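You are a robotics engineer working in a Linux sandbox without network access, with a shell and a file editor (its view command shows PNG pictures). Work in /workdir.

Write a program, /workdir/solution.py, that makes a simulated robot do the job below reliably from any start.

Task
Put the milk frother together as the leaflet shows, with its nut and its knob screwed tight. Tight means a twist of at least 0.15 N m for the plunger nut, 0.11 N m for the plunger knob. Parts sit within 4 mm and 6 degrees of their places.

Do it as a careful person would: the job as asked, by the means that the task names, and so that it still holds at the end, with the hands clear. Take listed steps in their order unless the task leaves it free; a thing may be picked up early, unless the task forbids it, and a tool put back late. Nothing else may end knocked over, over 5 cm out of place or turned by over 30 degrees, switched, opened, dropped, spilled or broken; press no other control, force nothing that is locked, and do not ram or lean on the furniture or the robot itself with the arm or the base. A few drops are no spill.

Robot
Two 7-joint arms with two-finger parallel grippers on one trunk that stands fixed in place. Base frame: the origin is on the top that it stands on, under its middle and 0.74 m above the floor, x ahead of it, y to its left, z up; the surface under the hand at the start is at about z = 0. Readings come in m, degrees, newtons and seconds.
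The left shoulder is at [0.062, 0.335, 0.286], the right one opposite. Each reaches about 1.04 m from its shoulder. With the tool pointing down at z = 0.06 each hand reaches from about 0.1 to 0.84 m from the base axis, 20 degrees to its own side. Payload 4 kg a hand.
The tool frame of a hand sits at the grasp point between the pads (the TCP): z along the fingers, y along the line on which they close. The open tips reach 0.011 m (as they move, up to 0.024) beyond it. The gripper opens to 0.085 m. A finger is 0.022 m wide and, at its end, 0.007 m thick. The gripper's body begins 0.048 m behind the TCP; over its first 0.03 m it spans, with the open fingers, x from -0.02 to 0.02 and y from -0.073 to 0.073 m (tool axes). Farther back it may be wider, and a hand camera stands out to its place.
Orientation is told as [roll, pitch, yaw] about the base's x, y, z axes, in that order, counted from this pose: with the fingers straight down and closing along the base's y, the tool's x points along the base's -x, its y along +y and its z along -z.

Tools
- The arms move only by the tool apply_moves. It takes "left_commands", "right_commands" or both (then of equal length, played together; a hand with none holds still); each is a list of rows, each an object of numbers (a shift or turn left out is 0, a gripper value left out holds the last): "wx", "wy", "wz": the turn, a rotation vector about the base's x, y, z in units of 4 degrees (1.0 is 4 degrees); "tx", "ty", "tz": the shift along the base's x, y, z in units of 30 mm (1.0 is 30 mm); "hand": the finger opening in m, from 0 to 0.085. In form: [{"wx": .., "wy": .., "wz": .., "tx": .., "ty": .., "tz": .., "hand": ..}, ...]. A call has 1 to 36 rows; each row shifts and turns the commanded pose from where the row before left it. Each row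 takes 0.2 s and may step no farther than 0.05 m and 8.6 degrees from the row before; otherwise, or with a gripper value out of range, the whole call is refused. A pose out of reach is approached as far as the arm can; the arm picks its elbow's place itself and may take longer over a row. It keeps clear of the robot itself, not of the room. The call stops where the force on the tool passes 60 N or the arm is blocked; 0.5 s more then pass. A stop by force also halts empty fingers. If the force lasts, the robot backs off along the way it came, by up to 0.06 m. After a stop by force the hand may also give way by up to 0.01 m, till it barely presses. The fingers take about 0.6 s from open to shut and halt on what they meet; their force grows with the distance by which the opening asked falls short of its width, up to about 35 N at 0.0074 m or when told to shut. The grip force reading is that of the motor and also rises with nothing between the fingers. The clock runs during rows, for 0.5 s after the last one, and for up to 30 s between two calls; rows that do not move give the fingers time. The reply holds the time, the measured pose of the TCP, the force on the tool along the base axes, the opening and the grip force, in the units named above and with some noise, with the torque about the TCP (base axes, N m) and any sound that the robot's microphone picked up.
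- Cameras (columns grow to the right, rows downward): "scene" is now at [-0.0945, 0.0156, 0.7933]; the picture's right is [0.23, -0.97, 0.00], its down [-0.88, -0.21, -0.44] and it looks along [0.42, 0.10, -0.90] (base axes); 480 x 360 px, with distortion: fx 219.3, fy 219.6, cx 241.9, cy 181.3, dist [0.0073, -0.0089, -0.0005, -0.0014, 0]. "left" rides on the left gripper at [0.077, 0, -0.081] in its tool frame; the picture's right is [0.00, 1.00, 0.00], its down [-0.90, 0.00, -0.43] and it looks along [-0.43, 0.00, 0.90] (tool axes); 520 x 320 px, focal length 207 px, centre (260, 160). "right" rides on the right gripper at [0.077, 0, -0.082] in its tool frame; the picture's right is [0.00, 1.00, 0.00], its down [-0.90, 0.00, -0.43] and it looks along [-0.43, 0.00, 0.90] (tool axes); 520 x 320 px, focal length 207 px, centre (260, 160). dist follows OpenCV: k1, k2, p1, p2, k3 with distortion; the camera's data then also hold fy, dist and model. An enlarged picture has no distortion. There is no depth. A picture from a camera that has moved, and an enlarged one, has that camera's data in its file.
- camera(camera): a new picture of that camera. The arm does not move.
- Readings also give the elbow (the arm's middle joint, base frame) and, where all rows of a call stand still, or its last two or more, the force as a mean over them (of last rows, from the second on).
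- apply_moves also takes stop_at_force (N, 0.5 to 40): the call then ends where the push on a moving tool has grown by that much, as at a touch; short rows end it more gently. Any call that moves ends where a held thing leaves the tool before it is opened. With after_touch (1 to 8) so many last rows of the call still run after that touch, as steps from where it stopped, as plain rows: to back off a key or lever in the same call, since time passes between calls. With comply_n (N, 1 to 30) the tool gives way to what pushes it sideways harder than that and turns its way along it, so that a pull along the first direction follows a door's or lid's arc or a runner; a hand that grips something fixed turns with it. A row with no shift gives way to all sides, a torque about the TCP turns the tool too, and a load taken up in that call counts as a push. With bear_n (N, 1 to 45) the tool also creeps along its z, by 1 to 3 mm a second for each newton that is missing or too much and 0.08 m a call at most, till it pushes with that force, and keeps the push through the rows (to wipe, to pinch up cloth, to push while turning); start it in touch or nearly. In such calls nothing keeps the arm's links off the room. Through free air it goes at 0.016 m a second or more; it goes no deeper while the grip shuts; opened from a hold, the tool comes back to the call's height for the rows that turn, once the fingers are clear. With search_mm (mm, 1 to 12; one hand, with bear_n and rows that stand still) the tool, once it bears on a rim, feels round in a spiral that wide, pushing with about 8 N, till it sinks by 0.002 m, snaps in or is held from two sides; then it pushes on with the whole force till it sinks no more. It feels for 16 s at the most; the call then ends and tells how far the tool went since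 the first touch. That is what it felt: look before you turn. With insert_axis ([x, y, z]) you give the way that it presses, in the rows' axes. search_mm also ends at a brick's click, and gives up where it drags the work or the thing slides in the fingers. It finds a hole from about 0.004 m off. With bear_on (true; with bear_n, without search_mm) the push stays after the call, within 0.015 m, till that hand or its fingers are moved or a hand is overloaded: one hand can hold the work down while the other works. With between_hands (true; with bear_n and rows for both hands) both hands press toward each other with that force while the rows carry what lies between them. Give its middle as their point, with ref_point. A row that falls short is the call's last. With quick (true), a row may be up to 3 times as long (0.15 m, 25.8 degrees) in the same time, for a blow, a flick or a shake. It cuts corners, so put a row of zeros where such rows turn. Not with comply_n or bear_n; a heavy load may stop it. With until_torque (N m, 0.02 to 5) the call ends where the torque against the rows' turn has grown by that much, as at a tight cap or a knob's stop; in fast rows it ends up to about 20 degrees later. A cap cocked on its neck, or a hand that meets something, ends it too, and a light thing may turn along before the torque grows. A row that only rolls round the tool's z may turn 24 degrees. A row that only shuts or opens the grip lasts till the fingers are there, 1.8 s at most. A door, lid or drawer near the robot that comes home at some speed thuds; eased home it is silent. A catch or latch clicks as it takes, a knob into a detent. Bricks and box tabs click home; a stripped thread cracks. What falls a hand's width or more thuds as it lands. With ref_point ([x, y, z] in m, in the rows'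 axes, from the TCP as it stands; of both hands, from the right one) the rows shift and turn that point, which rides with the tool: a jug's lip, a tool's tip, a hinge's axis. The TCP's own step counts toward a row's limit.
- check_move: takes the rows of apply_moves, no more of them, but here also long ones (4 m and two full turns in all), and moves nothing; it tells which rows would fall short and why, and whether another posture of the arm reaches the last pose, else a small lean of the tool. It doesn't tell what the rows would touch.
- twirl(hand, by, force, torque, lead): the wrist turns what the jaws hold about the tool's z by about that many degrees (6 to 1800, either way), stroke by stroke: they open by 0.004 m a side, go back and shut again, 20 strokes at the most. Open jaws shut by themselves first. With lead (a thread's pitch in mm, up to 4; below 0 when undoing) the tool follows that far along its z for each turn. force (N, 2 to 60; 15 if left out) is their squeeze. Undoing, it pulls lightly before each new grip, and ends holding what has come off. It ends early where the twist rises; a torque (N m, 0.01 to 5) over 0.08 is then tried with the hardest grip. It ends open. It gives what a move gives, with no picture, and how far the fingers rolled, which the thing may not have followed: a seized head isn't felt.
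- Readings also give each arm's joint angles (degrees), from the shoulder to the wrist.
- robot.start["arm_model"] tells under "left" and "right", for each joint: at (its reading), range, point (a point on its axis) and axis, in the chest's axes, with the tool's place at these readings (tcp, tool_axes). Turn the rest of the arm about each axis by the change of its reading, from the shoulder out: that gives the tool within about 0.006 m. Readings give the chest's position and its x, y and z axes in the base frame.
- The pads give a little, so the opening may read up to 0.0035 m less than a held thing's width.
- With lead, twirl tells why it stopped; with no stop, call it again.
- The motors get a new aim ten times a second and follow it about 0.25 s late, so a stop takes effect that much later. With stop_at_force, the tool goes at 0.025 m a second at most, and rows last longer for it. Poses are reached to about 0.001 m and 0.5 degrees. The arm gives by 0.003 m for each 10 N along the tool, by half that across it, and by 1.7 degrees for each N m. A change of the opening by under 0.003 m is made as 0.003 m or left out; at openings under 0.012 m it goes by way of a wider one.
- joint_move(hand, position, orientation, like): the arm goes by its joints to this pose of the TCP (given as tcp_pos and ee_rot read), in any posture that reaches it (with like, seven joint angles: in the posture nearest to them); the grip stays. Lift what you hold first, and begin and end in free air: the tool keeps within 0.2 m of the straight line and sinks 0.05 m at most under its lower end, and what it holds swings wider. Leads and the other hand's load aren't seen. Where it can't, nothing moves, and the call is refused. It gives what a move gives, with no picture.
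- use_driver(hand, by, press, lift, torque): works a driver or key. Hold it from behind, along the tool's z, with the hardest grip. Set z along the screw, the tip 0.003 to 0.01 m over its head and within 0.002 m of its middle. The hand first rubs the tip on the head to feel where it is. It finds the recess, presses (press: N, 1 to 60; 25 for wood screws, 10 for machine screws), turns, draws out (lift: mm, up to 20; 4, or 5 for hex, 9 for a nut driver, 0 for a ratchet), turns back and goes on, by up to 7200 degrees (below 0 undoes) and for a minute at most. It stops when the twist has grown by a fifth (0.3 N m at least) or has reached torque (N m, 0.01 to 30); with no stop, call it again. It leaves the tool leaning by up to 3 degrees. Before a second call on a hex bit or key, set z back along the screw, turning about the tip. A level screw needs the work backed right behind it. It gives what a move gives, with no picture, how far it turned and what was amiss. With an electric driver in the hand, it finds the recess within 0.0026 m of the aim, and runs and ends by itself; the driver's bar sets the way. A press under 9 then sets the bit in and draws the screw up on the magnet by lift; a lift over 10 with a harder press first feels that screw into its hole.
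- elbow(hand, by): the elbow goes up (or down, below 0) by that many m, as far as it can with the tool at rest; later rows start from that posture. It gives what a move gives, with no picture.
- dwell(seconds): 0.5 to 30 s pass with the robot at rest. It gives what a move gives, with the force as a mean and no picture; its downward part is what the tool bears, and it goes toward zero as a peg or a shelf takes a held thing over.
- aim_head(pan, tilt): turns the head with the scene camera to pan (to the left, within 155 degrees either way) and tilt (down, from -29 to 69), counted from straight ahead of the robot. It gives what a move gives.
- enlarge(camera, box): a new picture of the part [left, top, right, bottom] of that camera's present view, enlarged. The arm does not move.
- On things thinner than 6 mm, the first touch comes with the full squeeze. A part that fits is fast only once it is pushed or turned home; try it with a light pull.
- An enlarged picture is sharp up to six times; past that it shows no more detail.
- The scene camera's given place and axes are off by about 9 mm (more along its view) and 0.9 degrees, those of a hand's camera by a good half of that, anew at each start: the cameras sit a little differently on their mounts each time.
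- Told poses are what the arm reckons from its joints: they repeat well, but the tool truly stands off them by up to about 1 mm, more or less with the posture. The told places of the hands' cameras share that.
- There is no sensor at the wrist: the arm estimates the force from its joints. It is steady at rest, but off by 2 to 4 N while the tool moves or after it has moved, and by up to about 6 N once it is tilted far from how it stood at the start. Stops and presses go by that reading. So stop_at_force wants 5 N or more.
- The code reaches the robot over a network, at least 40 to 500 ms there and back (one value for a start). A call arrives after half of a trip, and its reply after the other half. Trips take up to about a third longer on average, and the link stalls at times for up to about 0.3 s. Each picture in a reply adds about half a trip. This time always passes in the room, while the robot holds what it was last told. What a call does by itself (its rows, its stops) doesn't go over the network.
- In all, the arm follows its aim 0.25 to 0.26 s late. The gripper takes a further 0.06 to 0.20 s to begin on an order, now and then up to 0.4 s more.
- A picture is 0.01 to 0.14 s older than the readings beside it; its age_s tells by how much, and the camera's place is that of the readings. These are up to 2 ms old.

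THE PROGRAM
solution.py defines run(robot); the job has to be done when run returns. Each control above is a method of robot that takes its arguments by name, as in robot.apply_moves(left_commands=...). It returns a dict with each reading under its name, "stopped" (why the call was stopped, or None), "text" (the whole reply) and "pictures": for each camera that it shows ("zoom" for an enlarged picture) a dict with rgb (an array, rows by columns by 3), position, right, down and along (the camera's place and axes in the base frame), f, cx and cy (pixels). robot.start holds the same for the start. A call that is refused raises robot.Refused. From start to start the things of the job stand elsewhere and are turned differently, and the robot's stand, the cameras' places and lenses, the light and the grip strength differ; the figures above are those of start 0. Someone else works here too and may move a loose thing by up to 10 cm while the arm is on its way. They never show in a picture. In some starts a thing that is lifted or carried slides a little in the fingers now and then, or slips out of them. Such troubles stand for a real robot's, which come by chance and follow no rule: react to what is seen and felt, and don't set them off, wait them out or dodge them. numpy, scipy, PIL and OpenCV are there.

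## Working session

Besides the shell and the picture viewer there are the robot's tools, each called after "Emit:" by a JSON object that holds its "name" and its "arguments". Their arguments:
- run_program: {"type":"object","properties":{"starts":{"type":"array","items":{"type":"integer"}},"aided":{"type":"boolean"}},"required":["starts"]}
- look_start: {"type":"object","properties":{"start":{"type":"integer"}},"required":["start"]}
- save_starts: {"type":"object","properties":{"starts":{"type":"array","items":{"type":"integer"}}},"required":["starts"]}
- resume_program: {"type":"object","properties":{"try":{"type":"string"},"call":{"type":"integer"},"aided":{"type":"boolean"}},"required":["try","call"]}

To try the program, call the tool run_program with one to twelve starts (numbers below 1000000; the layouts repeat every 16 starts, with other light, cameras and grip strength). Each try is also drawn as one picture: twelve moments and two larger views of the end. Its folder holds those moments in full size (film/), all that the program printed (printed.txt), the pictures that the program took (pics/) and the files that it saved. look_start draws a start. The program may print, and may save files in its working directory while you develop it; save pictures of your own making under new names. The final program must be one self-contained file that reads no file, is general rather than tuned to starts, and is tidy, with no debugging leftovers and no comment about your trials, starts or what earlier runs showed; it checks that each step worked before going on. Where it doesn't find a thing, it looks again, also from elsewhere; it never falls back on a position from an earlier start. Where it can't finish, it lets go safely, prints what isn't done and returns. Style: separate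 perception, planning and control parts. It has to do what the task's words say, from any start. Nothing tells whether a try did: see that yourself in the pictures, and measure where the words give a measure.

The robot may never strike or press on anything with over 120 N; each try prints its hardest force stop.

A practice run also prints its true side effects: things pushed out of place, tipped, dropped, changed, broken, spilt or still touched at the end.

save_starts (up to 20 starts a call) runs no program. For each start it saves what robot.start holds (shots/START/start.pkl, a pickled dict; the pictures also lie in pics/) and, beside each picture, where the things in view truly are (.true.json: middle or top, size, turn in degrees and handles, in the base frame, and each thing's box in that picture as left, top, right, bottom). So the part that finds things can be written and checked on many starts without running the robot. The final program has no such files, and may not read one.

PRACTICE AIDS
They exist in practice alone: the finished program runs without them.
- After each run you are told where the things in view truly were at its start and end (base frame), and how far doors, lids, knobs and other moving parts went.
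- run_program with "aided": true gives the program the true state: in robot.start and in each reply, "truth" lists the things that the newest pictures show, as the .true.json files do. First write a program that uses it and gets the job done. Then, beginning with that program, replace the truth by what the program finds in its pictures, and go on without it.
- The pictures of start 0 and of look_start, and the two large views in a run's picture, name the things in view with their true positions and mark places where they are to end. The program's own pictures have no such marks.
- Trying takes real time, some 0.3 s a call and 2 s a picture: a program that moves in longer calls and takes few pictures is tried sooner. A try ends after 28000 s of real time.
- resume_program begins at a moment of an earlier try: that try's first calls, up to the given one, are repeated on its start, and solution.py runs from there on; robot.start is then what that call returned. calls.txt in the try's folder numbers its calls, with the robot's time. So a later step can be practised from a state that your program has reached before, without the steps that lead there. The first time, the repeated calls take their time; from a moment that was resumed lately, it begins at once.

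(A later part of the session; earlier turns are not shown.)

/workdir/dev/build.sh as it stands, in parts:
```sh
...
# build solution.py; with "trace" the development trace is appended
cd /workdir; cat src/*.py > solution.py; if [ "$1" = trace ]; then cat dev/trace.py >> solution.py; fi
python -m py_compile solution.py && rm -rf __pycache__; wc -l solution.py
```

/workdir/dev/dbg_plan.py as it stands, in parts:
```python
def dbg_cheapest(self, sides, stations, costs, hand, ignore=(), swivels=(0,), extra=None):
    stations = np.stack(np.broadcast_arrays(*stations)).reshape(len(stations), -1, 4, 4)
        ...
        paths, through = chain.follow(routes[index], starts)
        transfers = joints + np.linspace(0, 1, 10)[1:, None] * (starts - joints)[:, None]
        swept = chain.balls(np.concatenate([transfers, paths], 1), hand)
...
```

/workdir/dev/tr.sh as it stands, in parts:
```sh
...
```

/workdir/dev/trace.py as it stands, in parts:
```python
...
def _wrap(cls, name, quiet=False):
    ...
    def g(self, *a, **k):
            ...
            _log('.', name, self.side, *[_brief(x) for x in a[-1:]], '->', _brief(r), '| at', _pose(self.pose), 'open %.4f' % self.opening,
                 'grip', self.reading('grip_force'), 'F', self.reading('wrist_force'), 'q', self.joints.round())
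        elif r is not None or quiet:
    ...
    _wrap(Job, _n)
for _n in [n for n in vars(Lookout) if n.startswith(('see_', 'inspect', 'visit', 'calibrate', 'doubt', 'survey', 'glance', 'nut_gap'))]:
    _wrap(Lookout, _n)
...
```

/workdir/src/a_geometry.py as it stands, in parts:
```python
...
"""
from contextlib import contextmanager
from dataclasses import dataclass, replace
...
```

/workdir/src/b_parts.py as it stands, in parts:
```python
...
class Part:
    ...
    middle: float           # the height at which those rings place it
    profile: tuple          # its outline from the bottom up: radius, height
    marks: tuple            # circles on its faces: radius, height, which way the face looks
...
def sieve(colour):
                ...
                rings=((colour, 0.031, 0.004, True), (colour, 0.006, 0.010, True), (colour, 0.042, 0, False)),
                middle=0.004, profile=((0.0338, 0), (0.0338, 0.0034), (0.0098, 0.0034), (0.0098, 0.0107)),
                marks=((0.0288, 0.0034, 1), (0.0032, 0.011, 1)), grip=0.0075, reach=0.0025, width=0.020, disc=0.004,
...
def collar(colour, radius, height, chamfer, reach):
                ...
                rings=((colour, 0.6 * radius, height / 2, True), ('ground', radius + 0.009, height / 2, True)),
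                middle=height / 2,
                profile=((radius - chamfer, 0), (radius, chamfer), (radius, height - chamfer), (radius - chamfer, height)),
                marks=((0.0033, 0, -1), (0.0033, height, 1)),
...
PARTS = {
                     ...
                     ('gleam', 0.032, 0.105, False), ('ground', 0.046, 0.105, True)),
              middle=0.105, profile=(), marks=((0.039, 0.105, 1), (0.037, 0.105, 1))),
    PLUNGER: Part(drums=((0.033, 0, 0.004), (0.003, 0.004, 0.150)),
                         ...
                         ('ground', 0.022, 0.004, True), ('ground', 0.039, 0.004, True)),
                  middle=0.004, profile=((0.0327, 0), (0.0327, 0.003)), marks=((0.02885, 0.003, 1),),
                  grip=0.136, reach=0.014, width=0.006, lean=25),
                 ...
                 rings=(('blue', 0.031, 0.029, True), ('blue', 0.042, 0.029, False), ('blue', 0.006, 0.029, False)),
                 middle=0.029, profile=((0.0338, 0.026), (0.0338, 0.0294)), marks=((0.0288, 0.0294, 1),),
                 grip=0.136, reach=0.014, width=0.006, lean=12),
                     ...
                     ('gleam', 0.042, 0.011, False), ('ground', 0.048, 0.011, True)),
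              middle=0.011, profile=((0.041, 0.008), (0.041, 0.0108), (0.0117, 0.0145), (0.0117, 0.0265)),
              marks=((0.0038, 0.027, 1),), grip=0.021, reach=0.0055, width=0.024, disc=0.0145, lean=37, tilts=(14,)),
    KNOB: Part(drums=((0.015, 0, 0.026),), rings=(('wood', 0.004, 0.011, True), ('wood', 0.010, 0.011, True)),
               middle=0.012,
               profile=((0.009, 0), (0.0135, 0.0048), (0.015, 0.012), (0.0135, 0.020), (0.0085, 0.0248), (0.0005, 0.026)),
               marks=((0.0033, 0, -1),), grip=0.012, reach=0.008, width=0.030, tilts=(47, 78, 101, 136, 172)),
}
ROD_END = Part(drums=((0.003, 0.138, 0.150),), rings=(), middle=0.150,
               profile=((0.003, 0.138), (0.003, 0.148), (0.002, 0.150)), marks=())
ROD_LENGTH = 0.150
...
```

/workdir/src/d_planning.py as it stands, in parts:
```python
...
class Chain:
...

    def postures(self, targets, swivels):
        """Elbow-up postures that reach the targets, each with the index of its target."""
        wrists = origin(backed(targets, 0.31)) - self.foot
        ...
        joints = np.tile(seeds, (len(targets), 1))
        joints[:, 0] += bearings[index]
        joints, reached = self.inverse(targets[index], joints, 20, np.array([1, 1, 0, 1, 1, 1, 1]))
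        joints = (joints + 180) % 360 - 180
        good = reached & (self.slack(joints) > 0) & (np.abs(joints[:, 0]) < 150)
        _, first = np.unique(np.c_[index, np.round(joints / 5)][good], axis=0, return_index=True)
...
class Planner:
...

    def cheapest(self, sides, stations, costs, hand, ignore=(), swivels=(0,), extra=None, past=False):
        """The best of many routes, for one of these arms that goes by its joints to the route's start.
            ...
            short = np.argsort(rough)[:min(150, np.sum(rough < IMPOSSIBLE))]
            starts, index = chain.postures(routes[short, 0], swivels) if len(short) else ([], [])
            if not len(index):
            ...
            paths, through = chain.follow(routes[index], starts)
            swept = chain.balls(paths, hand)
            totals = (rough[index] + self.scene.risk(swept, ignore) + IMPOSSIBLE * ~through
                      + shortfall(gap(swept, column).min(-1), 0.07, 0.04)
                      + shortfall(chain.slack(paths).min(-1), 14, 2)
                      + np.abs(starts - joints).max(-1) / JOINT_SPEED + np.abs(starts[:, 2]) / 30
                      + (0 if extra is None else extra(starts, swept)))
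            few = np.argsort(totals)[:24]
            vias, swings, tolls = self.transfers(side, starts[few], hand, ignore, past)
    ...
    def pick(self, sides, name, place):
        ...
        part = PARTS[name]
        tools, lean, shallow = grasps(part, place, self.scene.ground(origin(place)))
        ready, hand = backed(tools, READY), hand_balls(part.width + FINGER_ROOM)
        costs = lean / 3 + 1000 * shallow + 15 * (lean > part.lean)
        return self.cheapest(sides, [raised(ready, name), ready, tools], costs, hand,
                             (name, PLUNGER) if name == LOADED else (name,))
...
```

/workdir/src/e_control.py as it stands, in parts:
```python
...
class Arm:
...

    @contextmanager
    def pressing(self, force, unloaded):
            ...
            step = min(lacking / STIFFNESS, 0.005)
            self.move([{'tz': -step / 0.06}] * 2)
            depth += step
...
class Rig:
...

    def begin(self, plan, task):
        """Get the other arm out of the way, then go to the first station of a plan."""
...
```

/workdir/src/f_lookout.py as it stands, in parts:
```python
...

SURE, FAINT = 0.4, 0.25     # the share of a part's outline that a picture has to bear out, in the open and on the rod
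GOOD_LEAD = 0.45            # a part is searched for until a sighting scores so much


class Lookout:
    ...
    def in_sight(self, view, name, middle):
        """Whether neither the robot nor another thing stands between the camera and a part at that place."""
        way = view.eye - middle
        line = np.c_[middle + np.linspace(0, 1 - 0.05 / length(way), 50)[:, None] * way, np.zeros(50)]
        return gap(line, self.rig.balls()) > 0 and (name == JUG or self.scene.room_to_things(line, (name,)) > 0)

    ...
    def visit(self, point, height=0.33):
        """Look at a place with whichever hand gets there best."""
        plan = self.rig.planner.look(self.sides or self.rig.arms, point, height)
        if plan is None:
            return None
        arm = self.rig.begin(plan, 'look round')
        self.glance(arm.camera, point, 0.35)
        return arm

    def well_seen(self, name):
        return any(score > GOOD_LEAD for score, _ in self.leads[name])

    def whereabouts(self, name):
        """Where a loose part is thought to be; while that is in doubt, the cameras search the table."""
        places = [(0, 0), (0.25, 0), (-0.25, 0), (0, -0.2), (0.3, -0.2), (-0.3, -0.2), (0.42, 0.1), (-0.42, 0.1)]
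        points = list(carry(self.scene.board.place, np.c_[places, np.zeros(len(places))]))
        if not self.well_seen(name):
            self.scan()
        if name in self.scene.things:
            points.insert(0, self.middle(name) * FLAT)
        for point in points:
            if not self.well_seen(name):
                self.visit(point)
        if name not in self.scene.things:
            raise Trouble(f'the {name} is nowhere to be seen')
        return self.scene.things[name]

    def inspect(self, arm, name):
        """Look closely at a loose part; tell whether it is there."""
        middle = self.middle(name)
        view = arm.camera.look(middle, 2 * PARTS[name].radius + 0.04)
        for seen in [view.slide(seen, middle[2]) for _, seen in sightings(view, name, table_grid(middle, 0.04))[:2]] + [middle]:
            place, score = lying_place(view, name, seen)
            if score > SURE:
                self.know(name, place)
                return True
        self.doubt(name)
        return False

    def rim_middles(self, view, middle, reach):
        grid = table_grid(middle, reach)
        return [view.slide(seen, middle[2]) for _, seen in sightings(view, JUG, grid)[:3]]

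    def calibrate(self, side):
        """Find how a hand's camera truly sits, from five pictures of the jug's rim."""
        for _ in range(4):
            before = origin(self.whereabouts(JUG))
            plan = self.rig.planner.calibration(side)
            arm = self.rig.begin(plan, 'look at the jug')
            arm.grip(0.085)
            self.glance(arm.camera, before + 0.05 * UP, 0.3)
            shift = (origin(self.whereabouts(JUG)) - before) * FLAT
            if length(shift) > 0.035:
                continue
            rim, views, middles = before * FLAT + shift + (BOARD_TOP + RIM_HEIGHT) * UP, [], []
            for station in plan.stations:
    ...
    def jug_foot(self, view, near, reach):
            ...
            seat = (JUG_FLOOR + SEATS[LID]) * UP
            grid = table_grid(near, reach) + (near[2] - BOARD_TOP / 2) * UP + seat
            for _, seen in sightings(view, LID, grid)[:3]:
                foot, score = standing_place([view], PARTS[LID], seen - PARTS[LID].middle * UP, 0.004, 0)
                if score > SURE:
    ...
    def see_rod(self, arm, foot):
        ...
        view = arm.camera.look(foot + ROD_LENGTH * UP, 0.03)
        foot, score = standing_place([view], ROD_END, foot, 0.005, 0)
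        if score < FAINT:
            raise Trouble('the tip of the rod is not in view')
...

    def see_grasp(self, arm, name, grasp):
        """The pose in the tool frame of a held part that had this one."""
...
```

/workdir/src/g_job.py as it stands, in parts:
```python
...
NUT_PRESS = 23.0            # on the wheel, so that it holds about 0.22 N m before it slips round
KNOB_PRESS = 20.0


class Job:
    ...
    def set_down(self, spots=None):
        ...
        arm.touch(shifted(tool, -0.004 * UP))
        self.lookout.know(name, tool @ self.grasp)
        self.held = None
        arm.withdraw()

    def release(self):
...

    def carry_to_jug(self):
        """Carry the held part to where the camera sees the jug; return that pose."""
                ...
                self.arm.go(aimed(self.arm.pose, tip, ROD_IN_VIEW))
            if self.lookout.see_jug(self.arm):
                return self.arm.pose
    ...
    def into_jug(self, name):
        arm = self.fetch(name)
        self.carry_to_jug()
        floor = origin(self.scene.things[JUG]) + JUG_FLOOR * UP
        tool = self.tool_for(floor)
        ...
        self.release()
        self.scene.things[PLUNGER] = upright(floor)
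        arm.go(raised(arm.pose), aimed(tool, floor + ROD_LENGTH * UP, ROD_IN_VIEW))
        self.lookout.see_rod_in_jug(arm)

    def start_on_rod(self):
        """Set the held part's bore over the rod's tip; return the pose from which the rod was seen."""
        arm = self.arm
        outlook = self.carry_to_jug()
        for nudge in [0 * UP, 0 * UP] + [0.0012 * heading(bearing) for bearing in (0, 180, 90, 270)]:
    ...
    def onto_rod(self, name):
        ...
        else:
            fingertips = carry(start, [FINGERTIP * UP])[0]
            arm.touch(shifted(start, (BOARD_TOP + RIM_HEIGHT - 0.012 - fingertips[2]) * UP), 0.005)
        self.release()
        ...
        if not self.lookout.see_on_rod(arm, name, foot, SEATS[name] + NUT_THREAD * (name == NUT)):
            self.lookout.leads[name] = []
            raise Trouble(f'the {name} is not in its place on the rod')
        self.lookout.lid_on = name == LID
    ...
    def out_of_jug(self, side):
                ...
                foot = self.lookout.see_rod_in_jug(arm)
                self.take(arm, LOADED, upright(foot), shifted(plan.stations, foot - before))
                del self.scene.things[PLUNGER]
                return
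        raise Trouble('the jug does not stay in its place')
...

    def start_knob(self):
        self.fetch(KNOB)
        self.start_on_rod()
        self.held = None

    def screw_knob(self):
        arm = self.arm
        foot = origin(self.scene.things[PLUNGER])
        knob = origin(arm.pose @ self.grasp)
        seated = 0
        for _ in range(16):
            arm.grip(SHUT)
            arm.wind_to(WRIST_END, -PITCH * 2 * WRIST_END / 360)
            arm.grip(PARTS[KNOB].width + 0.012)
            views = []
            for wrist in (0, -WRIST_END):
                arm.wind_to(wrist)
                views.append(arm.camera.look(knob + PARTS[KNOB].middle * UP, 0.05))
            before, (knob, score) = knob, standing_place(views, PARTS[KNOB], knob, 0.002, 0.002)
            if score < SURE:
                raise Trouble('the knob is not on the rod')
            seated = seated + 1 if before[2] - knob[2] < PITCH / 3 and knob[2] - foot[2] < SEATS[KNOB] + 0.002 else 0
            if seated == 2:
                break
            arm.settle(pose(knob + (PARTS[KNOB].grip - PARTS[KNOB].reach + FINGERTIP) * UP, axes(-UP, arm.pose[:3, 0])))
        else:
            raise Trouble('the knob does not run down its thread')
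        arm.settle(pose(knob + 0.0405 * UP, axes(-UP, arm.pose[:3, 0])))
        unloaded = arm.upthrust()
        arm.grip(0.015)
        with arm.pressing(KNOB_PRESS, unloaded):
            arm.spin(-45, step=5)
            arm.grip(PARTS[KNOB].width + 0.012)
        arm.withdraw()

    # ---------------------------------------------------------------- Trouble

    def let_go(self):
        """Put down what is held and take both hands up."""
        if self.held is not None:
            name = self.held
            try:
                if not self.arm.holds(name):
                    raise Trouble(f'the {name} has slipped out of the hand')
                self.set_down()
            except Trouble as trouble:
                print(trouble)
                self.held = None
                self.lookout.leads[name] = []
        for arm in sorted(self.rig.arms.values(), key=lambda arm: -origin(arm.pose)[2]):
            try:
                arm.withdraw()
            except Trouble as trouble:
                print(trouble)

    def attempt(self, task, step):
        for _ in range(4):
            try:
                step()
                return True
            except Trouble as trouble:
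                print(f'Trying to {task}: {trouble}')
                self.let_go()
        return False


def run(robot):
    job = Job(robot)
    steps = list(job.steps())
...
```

```bash
cd /workdir && cat > /tmp/b.py <<'E'
exec(open('/workdir/dev/ld.py').read())
import os
for run in sorted(os.listdir('/workdir/runs')):
    if not run.startswith(('027','028')): continue
    T=first_truth(run); v=View(pic(run,3)); b=Board(v); bd=Backdrop(v,b)
    jt=origin(true_place(T['frother jug'])); j=sightings(v,JUG,table_grid(origin(b.place),.3))[0][1]
    tr=open(f'/workdir/runs/{run}/trace.txt').read(); m=re.findall(r"leads \{'jug': \[\([\d.]+, (\[.*?\])",tr)[2]; j=np.r_[eval(m),0]/1000
    sh=(jt-j)*FLAT; L=T['frother leaflet']; Lp=pose(np.array(L['centre'])*FLAT,rotation(L['yaw']*UP))
    foot=carry(Lp,[(a,-.0965,0) for a in(-.19,-.1,0,.1,.19)])
    d0=bd.depth(foot); bd.place=shifted(b.place,sh)
    be=(origin(b.place)-np.array(T['green board']['centre']))*FLAT if 'green board' in T else 0*UP
    print(run,'shift',(sh[:2]*1e3).round(),'board err after',((be+sh)[:2]*1e3).round(),'foot depth before',(d0*1e3).round(),'after',(bd.depth(foot)*1e3).round())
E
python /tmp/b.py
```

```text
027_start3 shift [-13. -13.] board err after [-5.  0.] foot depth before [-4. -3. -2. -1. -0.] after [-2. -2. -1.  0.  1.]
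027_start4 shift [6. 6.] board err after [-7. -0.] foot depth before [ 3.  5.  7.  2. -6.] after [ 6.  6.  8.  3. -5.]
028_start32 shift [-19.   9.] board err after [-3. -0.] foot depth before [-28. -25. -24. -20. -19.] after [-8. -5. -3.  0.  1.]
028_start33 shift [-22.   1.] board err after [-3.  5.] foot depth before [-25. -25. -23. -24. -28.] after [-3. -3. -1. -2. -6.]
028_start34 shift [18.  6.] board err after [-2.  3.] foot depth before [10. 10. 10. 13. 11.] after [1. 2. 4. 4. 3.]
028_start36 shift [-8.  0.] board err after [-5.  1.] foot depth before [  1.   2.   1.  -5. -15.] after [ 5.  6.  6.  1. -8.]
028_start37 shift [ 7. 10.] board err after [-5. -1.] foot depth before [ -1.  -2.   2.  -2. -13.] after [  4.   3.   7.   1. -10.]
028_start38 shift [-9. -4.] board err after [-1.  1.] foot depth before [-10. -12. -13. -15. -17.] after [-2. -3. -5. -7. -8.]
028_start39 shift [4. 8.] board err after [-2.  2.] foot depth before [-0.  4.  6.  9. 10.] after [-4.  0.  1.  5.  5.]
028_start41 shift [15. 14.] board err after [-5.  2.] foot depth before [2. 2. 2. 4. 4.] after [2. 2. 2. 4. 4.]
```

```bash
cd /workdir && python - <<'E'
import re
s=open('/workdir/dev/dbg_plan.py').read()
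i=s.index("        transfers = joints")
s=s[:i]+'''        swept = chain.balls(paths, hand)
        parts=dict(rough=rough[index],risk=sc.risk(swept, ignore),thr=IMPOSSIBLE * ~through,col=shortfall(gap(swept, column).min(-1), 0.07, 0.04),slack=shortfall(chain.slack(paths).min(-1), 14, 2),time=np.abs(starts - joints).max(-1) / JOINT_SPEED + np.abs(starts[:, 2]) / 30,extra=(0*rough[index] if extra is None else extra(starts,swept)))
        tot=sum(parts.values()); T=terms(swept); few=np.argsort(tot)[:3]; _,sw,tolls=self.transfers(side,starts[few],hand,ignore,past); T2=terms(sw)
        for n,i in enumerate(few):
            print('   ',round(tot[i]),{k:round(float(v[i])) for k,v in parts.items()},{k:round(float(v[i]),3) for k,v in T.items()},starts[i].round(),'tolls',tolls[n].round())
            if tolls[n].min()>20: print('         ',{k:v[n].round(3) for k,v in T2.items()},'other',gap(sw[n],self.other(side).balls()).min(-1).round(3))
'''
s=s.replace("extra=None):","extra=None, past=False):")
open('/workdir/dev/dbg_plan.py','w').write(s)
E
cat > /tmp/d4.py <<'E'
exec(open('/workdir/dev/su.py').read()); exec(open('/workdir/dev/dbg_plan.py').read())
rig,sc,P,tc=setup('0')
for n in (PLUNGER,COARSE): sc.things.pop(n)
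for o,ax in (((.5219,.2573,.009),(.83,-.56,0)),((.5316,.2507,.009),(-.83,.56,0))):
    pl=pose(np.array(o),axes_round(np.array(ax))); sc.things[SPACER]=pl
    tools,lean,sh=grasps(PARTS[SPACER],pl,0); print(len(tools),np.unique(lean),'depth',sc.backdrop.depth(np.array(o)))
    p=P.pick(SIDES,SPACER,pl); print(p and (p.cost,p.side,p.stations[-1][:3,2]))
Planner.cheapest=dbg_cheapest; P.pick(SIDES,SPACER,pl)
E
python /tmp/d4.py | cut -c1-260
```

```text
106 [25 30 35 40 45 50 55 60 65 70 75 80 85 90] depth -0.03278179669194804
(np.float64(42.25111437204582), 'left', array([ 0.2891, -0.4655, -0.8365]))
106 [25 30 35 40 45 50 55 60 65 70 75 80 85 90] depth -0.021255956158607342
(np.float64(42.25063047819967), 'left', array([ 0.2891, -0.4655, -0.8365]))
left routes 106 short 61
   postures 104
    42 {'rough': 39, 'risk': 0, 'thr': 0, 'col': 0, 'slack': 0, 'time': 3, 'extra': 0} {'things': 0.06, 'floor': 0.015, 'ceil': 0.031, 'back': 0.03, 'mast': 0.267, 'walls': 0.234} [ -19.   16.    0.  111.  -42.   53. -105.] tolls [ 0. 15.  6.]
    43 {'rough': 34, 'risk': 1, 'thr': 0, 'col': 0, 'slack': 5, 'time': 4, 'extra': 0} {'things': 0.059, 'floor': 0.017, 'ceil': 0.016, 'back': 0.022, 'mast': 0.26, 'walls': 0.281} [-11.   6.   0. 126. -50.  32. -95.] tolls [0. 6. 6.]
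    43 {'rough': 41, 'risk': 0, 'thr': 0, 'col': 0, 'slack': 0, 'time': 3, 'extra': 0} {'things': 0.069, 'floor': 0.015, 'ceil': 0.034, 'back': 0.029, 'mast': 0.267, 'walls': 0.258} [ -15.   18.    0.  106.  -35.   55. -114.] tolls [0. 8. 6.]
right routes 106 short 61
   postures 29
    44 {'rough': 40, 'risk': 1, 'thr': 0, 'col': 0, 'slack': 0, 'time': 3, 'extra': 0} {'things': 0.031, 'floor': 0.015, 'ceil': 0.204, 'back': 0.022, 'mast': 0.127, 'walls': 0.173} [68. 57.  0. 36. 33. 81. 70.] tolls [  0.   6. 526.]
    46 {'rough': 42, 'risk': 1, 'thr': 0, 'col': 0, 'slack': 0, 'time': 3, 'extra': 0} {'things': 0.035, 'floor': 0.015, 'ceil': 0.189, 'back': 0.02, 'mast': 0.141, 'walls': 0.172} [66. 54.  0. 39. 28. 78. 73.] tolls [ 0.  6. 12.]
    48 {'rough': 43, 'risk': 1, 'thr': 0, 'col': 0, 'slack': 0, 'time': 3, 'extra': 0} {'things': 0.041, 'floor': 0.015, 'ceil': 0.178, 'back': 0.019, 'mast': 0.153, 'walls': 0.17} [63. 53.  0. 41. 22. 75. 77.] tolls [0. 6. 6.]
```

```bash
cd /workdir && for d in runs/028_*; do echo $d $(stat -c %y $d/solution.py | cut -c12-19) $(stat -c %y $d/pics/003_zoom.png | cut -c12-19) $(stat -c %y $d/trace.txt | cut -c12-19) $(stat -c %y $d/film.png | cut -c12-19) $(ls $d/pics/*zoom.png | wc -l); done; awk '{print $3}' runs/028_start34/calls.txt | sort | uniq -c | sort -rn | head; head -5 runs/028_start34/calls.txt | cut -c1-200; grep -h "> attempt" runs/028_start34/trace.txt | cut -c1-70
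```

```text
runs/028_start32 06:19:33 00:00:00 07:10:49 00:00:00 163
runs/028_start33 06:19:29 00:00:00 07:14:37 00:00:00 162
runs/028_start34 06:20:34 00:00:00 07:06:56 00:00:00 129
runs/028_start36 06:20:34 00:00:00 06:35:15 00:00:00 84
runs/028_start37 06:20:34 00:00:00 06:28:30 00:00:00 73
runs/028_start38 06:19:32 00:00:00 07:12:54 00:00:00 138
runs/028_start39 06:19:29 00:00:00 07:08:57 00:00:00 137
runs/028_start41 06:20:34 00:00:00 06:26:13 00:00:00 47
    528 s
1 1.1 s apply_moves
2 2.4 s apply_moves
3 2.6 s enlarge
4 3.3 s enlarge
5 4.5 s enlarge
   0    0.0 > attempt find the parts .
  34   59.0 > attempt put the plunger into the jug .
  62  107.7 > attempt put the coarse sieve on the rod .
  88  152.2 > attempt put the spacer on the rod .
 113  194.1 > attempt put the fine sieve on the rod .
 142  244.8 > attempt put the nut on the rod .
 163  281.0 > attempt screw the nut tight .
 308  602.7 > attempt put the plunger back into the jug .
 331  645.8 > attempt put the lid on .
 361  695.0 > attempt put the knob on the rod .
 382  741.1 > attempt screw the knob tight .
```

```bash
cd /workdir && cat > dev/tight.py <<'E'
"""relative yaw of nut/knob against plunger through the tightening, from aided traces"""
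import re,sys,glob
w=lambda a:(a+180)%360-180
for f in sorted(glob.glob(f'/workdir/runs/{sys.argv[1]}/trace.txt')):
    Y={};Z={};out=[];mode=None;grip=0
    def snap(n): return (Y.get(n,0),Y.get('plunger',0))
    for l in open(f):
        m=re.search(r'\* truth (.*?) \[(.*?)\] (\S+)',l)
        if m: Y[m.group(1)]=float(m.group(3)); Z[m.group(1)]=eval(m.group(2))[2]
        m=re.search(r' grip (\d+\.\d)',l)
        if m and 'open' in l: grip=max(grip,float(m.group(1)))
        for tag,n in (('turn_nut_tight','plunger nut'),('turn_knob_tight','plunger knob')):
            if '> '+tag in l: mode=n; s0=snap(n); seq=[]; F=0
        if mode:
            m=re.search(r'upthrust .*-> (\S+)',l)
            if m: F=max(F,float(m.group(1)))
            if ' grip ' in l and '. grip' in l:
                s=snap(mode); seq.append('%d/%d'%(w(s0[0]-s[0]-s0[1]+s[1]),w(s0[1]-s[1])))
            if '< attempt' in l or 'TROUBLE' in l:
                s=snap(mode); out.append('%s rel %d plunger %d F %.0f z %.3f  %s'%(mode[8:],w(s0[0]-s[0]-s0[1]+s[1]),w(s0[1]-s[1]),F,Z[mode]-Z['plunger'],' '.join(dict.fromkeys(seq)))); mode=None
    print(f.split('/')[-2],'grip',grip,' | '.join(out))
E
python dev/tight.py '028*'; W=170 dev/tr.sh 028_start32 296 345 | awk '/turn_nut_tight/{f=1} f' | head -40
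```

```text
028_start32 grip 20.4 nut rel 41 plunger 23 F 24 z -0.031  0/0 1/-1 26/-1 34/2 40/20 41/23
028_start33 grip 35.5 nut rel 37 plunger 60 F 23 z -0.031  0/0 1/-3 21/2 31/17 35/38 37/60
028_start34 grip 26.4 nut rel 36 plunger 52 F 21 z -0.031  0/0 -2/0 20/3 32/15 36/35 36/52
028_start36 grip 27.4 
028_start37 grip 0.2 
028_start38 grip 32.4 nut rel 40 plunger 42 F 25 z -0.031  0/0 2/-2 27/-2 38/11 38/20 40/42
028_start39 grip 42.8 nut rel 35 plunger 58 F 24 z -0.031  0/0 2/-3 22/2 32/17 35/38 35/58
028_start41 grip 0.2 
 326 613.0 > turn_nut_tight left right [588.9 372.8 0]
 327 614.9  go left [588 372.9 191] tilt 179.6 | at [588.1 372.7 191] tilt 179.9 open 0.0160 grip 0.1 F [0 -0.3 0.6] q [26 44 57 80 -37 76 -164]
 328 616.1  grip left 0 | at [588.1 372.8 190.8] tilt 179.9 open 0.0000 grip 16.3 F [0 -0.4 0.5] q [26 44 57 80 -37 76 -164]
 329 618.5 * truth plunger [0.59, 0.372, 0.075] -58.0 [0.066, 0.066, 0.15]
 329 618.5 * truth coarse sieve [0.591, 0.372, 0.01] 166.0 [0.068, 0.068, 0.011]
 329 618.5 * truth fine sieve [0.591, 0.372, 0.032] 157.0 [0.068, 0.068, 0.011]
 329 618.5 * truth sieve spacer [0.591, 0.372, 0.021] 69.0 [0.018, 0.018, 0.011]
 329 618.5 * truth plunger nut [0.59, 0.372, 0.044] -29.0 [0.026, 0.026, 0.014]
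 329 618.5  touch right 0.001 -> False | at [577.8 363.3 54.9] tilt 122.0 open 0.0260 grip 20.0 F [-2.1 0 0.9] q [52 71 -19 64 117 33 62]
 330 619.6  grip right 0.0356 | at [576.8 362.8 51.8] tilt 121.8 open 0.0360 grip 0.1 F [-0.6 2.7 0.7] q [52 71 -19 64 118 34 61]
 331 619.6 standing rod end [589.4 372.8 0] moved [0.5 -0 0] score 0.61 truth centre [0.59, 0.372, 0.075] yaw -58.0
 333 621.8  go left [589.4 372.8 176] tilt 179.9 | at [589.6 372.8 175.8] tilt 179.9 open 0.0000 grip 15.8 F [-0.4 1.3 0.8] q [25 45 57 81 -38 74 -164]
 334 622.8  upthrust left -> 0.8 | at [589.6 372.8 175.8] tilt 179.9 open 0.0000 grip 16.1 F [-0.4 1.2 0.8] q [25 45 57 81 -38 74 -164]
 335 623.9  upthrust left -> 0.8 | at [589.6 372.8 175.8] tilt 179.9 open 0.0000 grip 15.8 F [-0.4 1.2 0.8] q [25 45 57 81 -38 74 -164]
 337 625.9  upthrust left -> 4.3 | at [589.6 372.7 172.8] tilt 179.9 open 0.0000 grip 10.3 F [-0.6 0.2 4.3] q [25 46 56 82 -38 73 -164]
 339 627.9  upthrust left -> 12.5 | at [589.5 372.7 172.6] tilt 179.9 open 0.0000 grip 10.0 F [-1.5 -0.4 12.5] q [25 46 56 82 -38 73 -163]
 341 630.0  upthrust left -> 20.1 | at [589.5 372.8 172.5] tilt 179.8 open 0.0000 grip 10.4 F [-3.7 0 20.1] q [25 45 56 82 -38 73 -163]
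 343 632.0  upthrust left -> 22.6 | at [589.8 372.9 172.6] tilt 179.8 open 0.0000 grip 9.3 F [-5.2 -0.9 22.6] q [25 45 56 82 -38 73 -163]
 345 634.0  upthrust left -> 22.6 | at [589.8 372.9 172.6] tilt 179.8 open 0.0000 grip 9.8 F [-5.3 -0.9 22.6] q [25 45 56 82 -38 73 -163]
```

```bash
cd /workdir && for s in 32 33 34 36 38 39; do echo -n "$s: "; grep -E "^ *[0-9]+ .*  held " runs/028_start$s/trace.txt | python3 -c "
import sys,re
for l in sys.stdin:
    m=re.search(r'^\s*(\d+).*held (\w+).*in tool \[(.*?)\] tilt (\S+) moved \[(.*?)\] score (\S+)',l); v=[float(x) for x in m.group(5).split()]
    print('%s %s%s'%(m.group(2)[:4],m.group(6)[1:],str(v) if max(map(abs,v))>1.4 else ''),end='; ')
print()"; done; grep -hE "stopped" runs/028_*/trace.txt | grep -v "as the tool got" | cut -c1-200 | head -5; grep -c "touch.*True" runs/028_*/trace.txt; grep -h "standing" runs/028_*/trace.txt | grep -E "standing (coarse|fine|spacer|nut|lid)" | awk '{n=$4; for(i=1;i<=NF;i++) if($i=="score") s=$(i+1); a[n]=a[n]" "s} END{for(k in a) print k,a[k]}' | cut -c1-420
```

```text
32: plun .69; plun .61; coar .60; coar .60; spac .60[-1.7, 2.4, -0.3]; spac .69; spac .71; fine .60; fine .60; nut .78; nut .75; plun .61; plun .63; plun .61; lid .58; lid .61; knob .82; knob .67; 
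33: plun .62; plun .65; coar .53; coar .57; coar .58; spac .69; spac .65; fine .59; fine .62; nut .69; nut .69; plun .60; plun .58; plun .60; lid .59[0.1, 1.7, -0.2]; lid .65; knob .68; knob .77; knob .69; 
34: plun .62; plun .63; coar .52; coar .54; spac .67; spac .64; fine .53; fine .55; nut .66; nut .65; plun .55[-0.1, -1.6, 0.5]; plun .60; plun .56; lid .58; lid .54; knob .63; knob .62; 
36: plun .67; plun .64; coar .59; coar .59; spac .67; spac .72; fine .60; fine .57; nut .62; nut .67; 
38: plun .67; plun .58; coar .55; coar .57; spac .76; spac .78; fine .58; fine .67; nut .62; nut .63; plun .60; plun .53; plun .57; lid .52; lid .62; knob .62; knob .64; 
39: plun .66; plun .59[1.7, 0.9, 0.7]; coar .54; coar .57; spac .61; spac .63; fine .52; fine .54; nut .68; nut .72; plun .53; plun .53; plun .58; lid .57; lid .57; knob .64; knob .60; 
  81  132.1              ! stopped: stopped (right hand): the held thing left the tool; the commanded pose is now the measured one | z 0.2603 F [1.9, -0.9, 1.6] []
  81  132.1           TROUBLE the right arm was stopped: stopped (right hand): the held thing left the tool; the commanded pose is now the measured one
  81  132.1         TROUBLE the right arm was stopped: stopped (right hand): the held thing left the tool; the commanded pose is now the measured one
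  81  132.1       TROUBLE the right arm was stopped: stopped (right hand): the held thing left the tool; the commanded pose is now the measured one
  81  132.1     TROUBLE the right arm was stopped: stopped (right hand): the held thing left the tool; the commanded pose is now the measured one
runs/028_start32/trace.txt:5
runs/028_start33/trace.txt:8
runs/028_start34/trace.txt:4
runs/028_start36/trace.txt:1
runs/028_start37/trace.txt:0
runs/028_start38/trace.txt:5
runs/028_start39/trace.txt:5
runs/028_start41/trace.txt:0
spacer  0.54 0.49 0.45 0.53 0.54 0.56
nut  0.48 0.70 0.75 0.70 0.69 0.40 0.62 0.73 0.73 0.72 0.34 0.52 0.71 0.72 0.38 0.41 0.68 0.73 0.67 0.67 0.32 0.62 0.77 0.76
lid  0.60 0.61 0.66 0.62 0.55 0.61 0.49 0.70 0.48 0.56
coarse  0.59 0.33 0.53 0.59 0.59 0.55
fine  0.46 0.55 0.62 0.62 0.62 0.50 0.47 0.57 0.61 0.64 0.51 0.55 0.63 0.65 0.67 0.64 0.61 0.53 0.56 0.57 0.55 0.41 0.48 0.60 0.60 0.58 0.54 0.50 0.54 0.52 0.53 0.49 0.58 0.60 0.59 0.60 0.57 0.59 0.61 0.60 0.59 0.54 0.43 0.48 0.46 0.51 0.53 0.53 0.56 0.61 0.59 0.59
```

```bash
cd /workdir && awk '/> start_knob/{f=1} /> screw_knob/{exit} f' runs/028_start33/trace.txt | grep -E "lying|held|standing|touch|truth plunger|take|set_down" | sed -E 's/ +/ /g; s/truth centre//; s/open.*//' | cut -c1-170; grep -h "touch.*True" runs/028_start33/trace.txt | sed -E 's/ +/ /g; s/open.*//' | cut -c1-120
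```

```text
 425 809.8 lying knob [ 204.3 -257.5 13.7] tilt 84.7 score 0.18  [0.186, -0.258, 0.013] yaw -11.0
 425 809.8 lying knob [ 162.4 -236.5 10. ] tilt 0.0 score 0.11  [0.186, -0.258, 0.013] yaw -11.0
 425 809.8 lying knob [ 186.6 -259. 0. ] tilt 0.0 score 0.47  [0.186, -0.258, 0.013] yaw -11.0
 425 809.8 > take left knob [ 186.6 -259. 0. ] tilt 0.0 array(3, 4, 4)
 429 822.0 . touch left 0.003 -> False | at [ 187.2 -258. 28. ] tilt 169.9 
 431 827.2 * truth plunger knob [0.197, -0.249, 0.225] -12.0 [0.03, 0.03, 0.026]
 432 827.2 held knob [ 196.8 -249.4 211.2] tilt 0.3 in tool [ 3.5 0.4 28.2] tilt 169.9 moved [-0.5 -0.4 -0.2] score 0.68  [0.197, -0.249, 0.225] yaw -12.0
 432 827.2 > set_down
 433 833.7 * truth plunger knob [0.289, 0.179, 0.225] -31.0 [0.03, 0.03, 0.026]
 434 837.2 * truth plunger knob [0.289, 0.179, 0.035] -31.0 [0.03, 0.03, 0.026]
 435 840.2 * truth plunger knob [0.289, 0.179, 0.023] -31.0 [0.03, 0.03, 0.026]
 435 840.2 . touch left [290.4 179.8 34.3] tilt 169.9 -> True | at [290.8 180. 37.7] tilt 169.8 
 443 857.3 lying knob [289.1 179.4 10. ] tilt 0.0 score 0.76  [0.289, 0.179, 0.023] yaw -31.0
 443 857.3 > take right knob [289.1 179.4 10. ] tilt 0.0 array(3, 4, 4)
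 447 866.9 . touch right 0.003 -> False | at [288.5 179.6 37.8] tilt 179.6 
 449 871.9 * truth plunger knob [0.29, 0.179, 0.226] -32.0 [0.03, 0.03, 0.026]
 450 871.9 held knob [289.6 179.5 212.3] tilt 0.4 in tool [-0.3 -0.1 28.6] tilt 179.6 moved [-0.1 0.2 -0.6] score 0.77  [0.29, 0.179, 0.226] yaw -32.0
 451 880.3 * truth plunger knob [0.172, 0.004, 0.259] -151.0 [0.03, 0.03, 0.026]
 452 884.8 * truth plunger knob [0.173, 0.005, 0.259] 7.0 [0.03, 0.03, 0.026]
 453 886.5 * truth plunger knob [0.272, 0.029, 0.259] 6.0 [0.03, 0.03, 0.026]
 454 886.5 standing lid [218.7 26.8 107. ] moved [2.2 4.3 0. ] score 0.62  [0.219, 0.027, 0.121] yaw 6.0
 455 886.5 standing rod end [217.9 26.9 14. ] moved [-0.8 0.1 -0. ] score 0.73  [0.218, 0.027, 0.089] yaw -170.0
 456 886.5 held knob [271.2 29.2 245.9] tilt 0.1 in tool [ 0.2 0.9 28.5] tilt 179.6 moved [-1.1 0.1 0.1] score 0.69  [0.272, 0.029, 0.26] yaw 6.0
 457 890.6 * truth plunger knob [0.219, 0.026, 0.18] 6.0 [0.03, 0.03, 0.026]
 460 895.5 * truth plunger knob [0.219, 0.027, 0.172] 6.0 [0.03, 0.03, 0.026]
 460 895.5 . touch right [218.6 26.4 183.6] tilt 179.6 -> True | at [218. 26.5 187. ] tilt 179.5 
 65 103.3 . touch right [218.1 27.8 153. ] tilt 179.7 -> True | at [218.4 28.8 160.3] tilt 179.4 
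 105 172.6 . touch right 0.005 -> True | at [219.5 29. 139.6] tilt 179.9 
 145 245.8 . touch left 0.005 -> True | at [220.5 28. 147.4] tilt 179.8 
 220 381.5 . touch left [288.4 148.7 151.9] tilt 179.7 -> True | at [288. 149.2 155.9] tilt 179.9 
 312 626.6 . touch left 0.001 -> True | at [290.2 162.8 65.6] tilt 121.7 
 377 727.9 . touch left [218.6 26.7 152.8] tilt 179.5 -> True | at [218.7 26.2 159.4] tilt 179.5 
 435 840.2 . touch left [290.4 179.8 34.3] tilt 169.9 -> True | at [290.8 180. 37.7] tilt 169.8 
 460 895.5 . touch right [218.6 26.4 183.6] tilt 179.6 -> True | at [218. 26.5 187. ] tilt 179.5 
```

```bash
cd /workdir && cat > /tmp/e4.py <<'E'
exec(open('/tmp/ed.py').read())
P='src/d_planning.py'; C='src/e_control.py'; L='src/f_lookout.py'; J='src/g_job.py'; B='src/b_parts.py'
# A
sub(L,"""        way = view.eye - middle
        line = np.c_[middle + np.linspace(0, 1 - 0.05 / length(way), 50)[:, None] * way, np.zeros(50)]
""","""        line = np.c_[middle + np.linspace(0, 0.8, 50)[:, None] * (view.eye - middle), np.zeros(50)]
""")
# B
sub(B,"    profile: tuple  ","    plain: float            # the score from which those rings leave no doubt\n    profile: tuple  ")
sub(B,"middle=0.004, profile=((0.0338, 0), (0.0338, 0.0034)","middle=0.004, plain=0.55,\n                profile=((0.0338, 0), (0.0338, 0.0034)")
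sub(B,"middle=height / 2,\n","middle=height / 2, plain=0.75,\n")
sub(B,"middle=0.105, profile=()","middle=0.105, plain=0.28, profile=()")
sub(B,"middle=0.004, profile=((0.0327","middle=0.004, plain=0.35, profile=((0.0327")
sub(B,"middle=0.029, profile","middle=0.029, plain=0.55, profile")
sub(B,"middle=0.011, profile=","middle=0.011, plain=0.65,\n              profile=")
sub(B,"middle=0.012,\n","middle=0.012, plain=0.48,\n")
sub(B,"middle=0.150,\n","middle=0.150, plain=1,\n")
sub(L,"GOOD_LEAD = 0.45            # a part is searched for until a sighting scores so much\n","")
sub(L,"SURE, FAINT = 0.4, 0.25 ","SURE, FAINT = 0.4, 0.22 ")
cut(L,"    def well_seen","    def inspect","""    def well_seen(self, name):
        return any(score > PARTS[name].plain for score, _ in self.leads[name])

    def check_lead(self, name):
        \"\"\"Go and look at the place where a part is thought to be.\"\"\"
        arm = self.visit(self.middle(name) * FLAT)
        if name in self.scene.things and not self.well_seen(name):
            if arm is None or name == JUG:
                self.doubt(name)
            else:
                self.inspect(arm, name)

    def whereabouts(self, name):
        \"\"\"Where a loose part is; while that is in doubt, the head and then the hands search the table.\"\"\"
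        if not self.well_seen(name):
            self.scan()
        places = [(0, 0), (0.25, 0), (-0.25, 0), (0, -0.2), (0.3, -0.2), (-0.3, -0.2), (0.42, 0.1), (-0.42, 0.1)]
        for point in carry(self.scene.board.place, np.c_[places, np.zeros(len(places))]):
            if name in self.scene.things and not self.well_seen(name):
                self.check_lead(name)
            if self.well_seen(name):
                return self.scene.things[name]
            self.visit(point)
        self.misses = [miss for miss in self.misses if miss[0] != name]
        raise Trouble(f'the {name} is nowhere to be seen')

    def lose(self, name):
        \"\"\"A part has left the hand for nobody knows where. The plunger may have dropped into the jug.\"\"\"
        self.scene.things.pop(name, None)
        self.leads[name] = []
        if name in (PLUNGER, LOADED):
            self.scene.things.pop(PLUNGER, None)
            arm = self.visit(origin(self.scene.things[JUG]))
            with suppress(Trouble):
                if arm is not None:
                    self.see_jug(arm)
                    foot = self.see_rod_in_jug(arm)
                    self.forget(name)
                    self.scene.things[PLUNGER] = upright(foot)

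""")
sub('src/a_geometry.py',"import contextmanager","import contextmanager, suppress")
sub(L,"""        plan = self.rig.planner.look(self.sides or self.rig.arms, point, height)
        if plan is None:
            return None
        arm = self.rig.begin(plan, 'look round')
""","""        plan = self.rig.planner.look(self.sides or SIDES, point, height)
        if plan is None or not self.rig.make_room(plan):
            return None
        arm = self.rig.start(plan, 'look round')
""")
sub(L,"""ROD_END, foot, 0.005, 0)
        if score < FAINT:""","""ROD_END, foot, 0.005, 0)
        if score < SURE:""")
cut(C,"    def begin(self",None,"""    def make_room(self, plan):
        \"\"\"Get the other arm out of a plan's way; tell whether that can be done.\"\"\"
        other = self.planner.other(plan.side)
        if gap(other.balls(), plan.swept) > 0.07:
            return True
        rest = self.planner.rest(other.side, plan.swept)
        if rest is not None:
            self.start(rest, 'make room')
        return rest is not None

    def begin(self, plan, task):
        return self.start(plan if plan is not None and self.make_room(plan) else None, task)

    def retire(self):
        \"\"\"Take both arms to their resting places.\"\"\"
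        for side in SIDES:
            rest = self.planner.rest(side, self.planner.other(side).balls())
            if rest is not None:
                self.start(rest, 'rest')


""")
# C: seeds from the present posture
sub(P,"""    def postures(self, targets, swivels):
        \"\"\"Elbow-up postures that reach the targets, each with the index of its target.\"\"\"""","""    def postures(self, targets, swivels, present):
        \"\"\"Postures that reach the targets, elbow up or like the present one, each with its target's index.\"\"\"""")
sub(P,"""        joints[:, 0] += bearings[index]
""","""        joints[:, 0] += bearings[index]
        if abs(present[2]) > 20:
            index, joints = np.r_[index, :len(targets)], np.r_[joints, [present] * len(targets)]
""")
sub(P,"chain.postures(routes[short, 0], swivels)","chain.postures(routes[short, 0], swivels, joints)")
sub('dev/dbg_plan.py',"chain.postures(routes[short, 0], swivels)","chain.postures(routes[short, 0], swivels, joints)")
# D
sub(P,"""        tools, lean, shallow = grasps(part, place, self.scene.ground(origin(place)))
        ready, hand = backed(tools, READY), hand_balls(part.width + FINGER_ROOM)
        costs = lean / 3 + 1000 * shallow + 15 * (lean > part.lean)
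""","""        on_table = origin(place)[2] + lowest(part, place[:3, 2]) < BOARD_TOP / 2
        tools, lean, shallow = grasps(part, place, 0 if on_table else BOARD_TOP)
        ready, hand = backed(tools, READY), hand_balls(part.width + FINGER_ROOM)
        tips = balls_at(tools, hand[:4])
        over_edge = (tips[..., 2] - tips[..., 3] < BOARD_TOP) * np.clip(0.012 - self.scene.off_board(tips[..., :3]), 0, None)
        costs = lean / 3 + 1000 * shallow + 15 * (lean > part.lean) + 2000 * on_table * over_edge.max(-1)
""")
# jug on whatever ground
sub(L,"""        grid = table_grid(middle, reach)
        return [view.slide(seen, middle[2]) for _, seen in sightings(view, JUG, grid)[:3]]""",
"""        return [view.slide(seen, self.scene.ground(seen) + RIM_HEIGHT)
                for _, seen in sightings(view, JUG, table_grid(middle, reach))[:3]]""")
sub(L,"""            shift = (origin(self.whereabouts(JUG)) - before) * FLAT
            if length(shift) > 0.035:
                continue
            rim, views, middles = before * FLAT + shift + (BOARD_TOP + RIM_HEIGHT) * UP, [], []""",
"""            shift = origin(self.whereabouts(JUG)) - before
            if length(shift) > 0.035 or length(origin(arm.pose) - origin(plan.stations[0])) > 0.01:
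                continue
            rim, views, middles = before + shift + RIM_HEIGHT * UP, [], []""")
sub(L,"""            grid = table_grid(near, reach) + (near[2] - BOARD_TOP / 2) * UP + seat
            for _, seen in sightings(view, LID, grid)[:3]:
                foot, score = standing_place([view], PARTS[LID], seen - PARTS[LID].middle * UP, 0.004, 0)""",
"""            for _, seen in sightings(view, LID, table_grid(near, reach) + seat)[:3]:
                seen = view.slide(seen, self.scene.ground(seen) + seat[2] + PARTS[LID].middle)
                foot, score = standing_place([view], PARTS[LID], seen - PARTS[LID].middle * UP, 0.004, 0)""")
sub(J,"""            fingertips = carry(start, [FINGERTIP * UP])[0]
            arm.touch(shifted(start, (BOARD_TOP + RIM_HEIGHT - 0.012 - fingertips[2]) * UP), 0.005)""",
"""            height = carry(start, [FINGERTIP * UP])[0, 2] - origin(self.scene.things[JUG])[2]
            arm.touch(shifted(start, (RIM_HEIGHT - 0.012 - height) * UP), 0.005)""")
sub(J,"""        arm = self.fetch(name)
        self.carry_to_jug()
""","""        if name not in self.lookout.leads:
            return
        arm = self.fetch(name)
        self.go_to_jug(name)
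""")
sub(J,"outlook = self.carry_to_jug()","outlook = self.go_to_jug(self.held)")
cut(J,"    def carry_to_jug","            if self.lookout.see_jug(self.arm)","""    def go_to_jug(self, name):
        \"\"\"Go to where the camera sees past a held part to the jug; return that pose.\"\"\"
        for _ in range(4):
            self.rig.begin(self.planner.fitting(self.arm.side, name, self.grasp), f'fit the {name}')
            if name == KNOB:
                tip = origin(self.scene.things[PLUNGER]) + ROD_LENGTH * UP
                self.arm.wind_to(-WRIST_END)
                self.arm.go(aimed(self.arm.pose, tip, ROD_IN_VIEW))
""")
sub(J,"            self.lookout.leads[name] = []\n            raise Trouble(f'the {name} is not in its place","            self.lookout.lose(name)\n            raise Trouble(f'the {name} is not in its place")
sub(J,"""        self.scene.things[PLUNGER] = upright(floor)
        arm.go(raised(arm.pose), aimed(tool, floor + ROD_LENGTH * UP, ROD_IN_VIEW))
        self.lookout.see_rod_in_jug(arm)
""","""        self.scene.things[PLUNGER] = upright(floor)
        arm.go(raised(arm.pose), aimed(tool, floor + ROD_LENGTH * UP, ROD_IN_VIEW))
        try:
            self.lookout.see_rod_in_jug(arm)
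        except Trouble:
            self.lookout.lose(name)
            raise
""")
# E
sub(C,"""    @contextmanager""","""    def sink(self, depth):
        self.move([{'tz': -depth / 0.06}] * 2)

    @contextmanager""")
sub(C,"self.move([{'tz': -step / 0.06}] * 2)","self.sink(step)")
cut(J,"    def start_knob","    # ---------------------------------------------------------------- Trouble","""    def start_knob(self):
        arm = self.fetch(KNOB)
        outlook = self.start_on_rod()
        self.held = None
        self.turn_knob(arm)
        arm.go(raised(arm.pose), outlook)
        if self.lookout.see_knob(arm) is None:
            self.lookout.lose(KNOB)
            raise Trouble('the knob is not on the rod')

    def turn_knob(self, arm):
        \"\"\"One stroke. A light push keeps the plunger from turning along.\"\"\"
        arm.grip(SHUT)
        arm.sink(0.002)
        arm.wind_to(WRIST_END, -PITCH * 2 * WRIST_END / 360)
        arm.grip(PARTS[KNOB].width + 0.012)

    def screw_knob(self):
        arm, part = self.arm, PARTS[KNOB]
        self.go_to_jug(KNOB)
        arm.grip(part.width + 0.012)
        knob, heights = self.lookout.see_knob(arm), []
        while knob is not None and len(heights) < 20:
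            heights.append(knob[2] - origin(self.scene.things[PLUNGER])[2] - SEATS[KNOB])
            if len(heights) > 3 and heights[-3] - heights[-1] < 0.7 * PITCH and heights[-1] < 0.002:
                self.turn_knob_tight(arm, knob)
                return
            tool = pose(knob + (part.grip - part.reach + FINGERTIP) * UP, axes(-UP, arm.pose[:3, 0]))
            arm.settle(backed(tool, 0.035 * (len(heights) == 1)), tool)
            self.turn_knob(arm)
            knob = self.lookout.see_knob_round(arm, knob)
        raise Trouble('the knob does not run down its thread')

    def turn_knob_tight(self, arm, knob):
        \"\"\"The fingers wedge on the knob's shoulder and press, so that the wheel holds on the jug's floor.\"\"\"
        arm.settle(pose(knob + WEDGE_HEIGHT * UP, axes(-UP, arm.pose[:3, 0])))
        unloaded = arm.upthrust()
        arm.grip(WEDGE_OPENING)
        with arm.pressing(KNOB_PRESS, unloaded):
            arm.spin(-45, step=5)
            arm.grip(PARTS[KNOB].width + 0.012)
        arm.withdraw()

""")
sub(J,"KNOB_PRESS = 20.0\n","KNOB_PRESS = 20.0\nWEDGE_HEIGHT, WEDGE_OPENING = 0.0405, 0.015     # of the TCP over the knob's underside, and of the fingers\n")
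sub(L,"    def see_grasp","""    def see_knob(self, arm):
        \"\"\"Where the knob is on the rod, or None.\"\"\"
        near = origin(self.scene.things[PLUNGER]) + (SEATS[KNOB] + 0.003) * UP
        view = arm.camera.look(near + PARTS[KNOB].middle * UP, 0.05)
        knob, score = standing_place([view], PARTS[KNOB], near, 0.001, 0.004)
        return knob if score > SURE else None

    def see_knob_round(self, arm, near):
        \"\"\"The same from two sides, while the wrist goes back round the knob.\"\"\"
        views = []
        for wrist in (0, -WRIST_END):
            arm.wind_to(wrist)
            views.append(arm.camera.look(near + PARTS[KNOB].middle * UP, 0.05))
        knob, score = standing_place(views, PARTS[KNOB], near, 0.002, 0.002)
        return knob if score > SURE else None

    def see_grasp""")
cut(J,"    def let_go","def run(","""    def let_go(self):
        \"\"\"Put down what is held and take both hands out of the way.\"\"\"
        name = self.held
        if name is not None and self.arm.holds(name):
            with reported():
                self.set_down()
        for arm in sorted(self.rig.arms.values(), key=lambda arm: -origin(arm.pose)[2]):
            with reported():
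                arm.withdraw()
        with reported():
            if self.held is not None:
                self.held = None
                self.lookout.lose(name)
            self.rig.retire()

    def attempt(self, task, step):
        for _ in range(6):
            with reported(f'Trying to {task}: '):
                step()
                return True
            self.let_go()
        return False


@contextmanager
def reported(preface=''):
    try:
        yield
    except Trouble as trouble:
        print(f'{preface}{trouble}')


""")
sub(J,"""                self.take(arm, LOADED, upright(foot), shifted(plan.stations, foot - before))
                del self.scene.things[PLUNGER]
""","""                self.take(arm, LOADED, upright(foot), shifted(plan.stations, foot - before))
                self.scene.things.pop(PLUNGER)
""")
sub(J,"""        self.lookout.know(name, tool @ self.grasp)
""","""        self.lookout.know(name, tool @ self.grasp)
        if name == LOADED:
            self.scene.things.pop(PLUNGER, None)
""")
sub('dev/tr.sh','carry_to','go_to')
sub('dev/trace.py',"'inspect', 'visit',","'inspect', 'visit', 'lose', 'check_lead',")
sub('dev/trace.py',"""'grip', self.reading('grip_force'), 'F', self.reading('wrist_force'),""","""'grip', self.reading('grip_force'), 'F', self.reading('wrist_force'), 'Tz', self.reading('torque')[2],""")
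E
python /tmp/e4.py && dev/build.sh trace && python -m pyflakes solution.py 2>/dev/null | head; sed -n '/def out_of_jug/,/def hands_to/p' src/g_job.py
```

```text
2125 solution.py
    def out_of_jug(self, side):
        for _ in range(4):
            plan = self.planner.pick([side], LOADED, self.scene.things[PLUNGER])
            arm = self.rig.begin(plan, 'reach the rod')
            arm.grip(PARTS[LOADED].width + FINGER_ROOM)
            if self.lookout.see_jug(arm):
                before = origin(self.scene.things[PLUNGER])
                foot = self.lookout.see_rod_in_jug(arm)
                self.take(arm, LOADED, upright(foot), shifted(plan.stations, foot - before))
                self.scene.things.pop(PLUNGER)
                return
        raise Trouble('the jug does not stay in its place')

    def hands_to_plunger(self):
```

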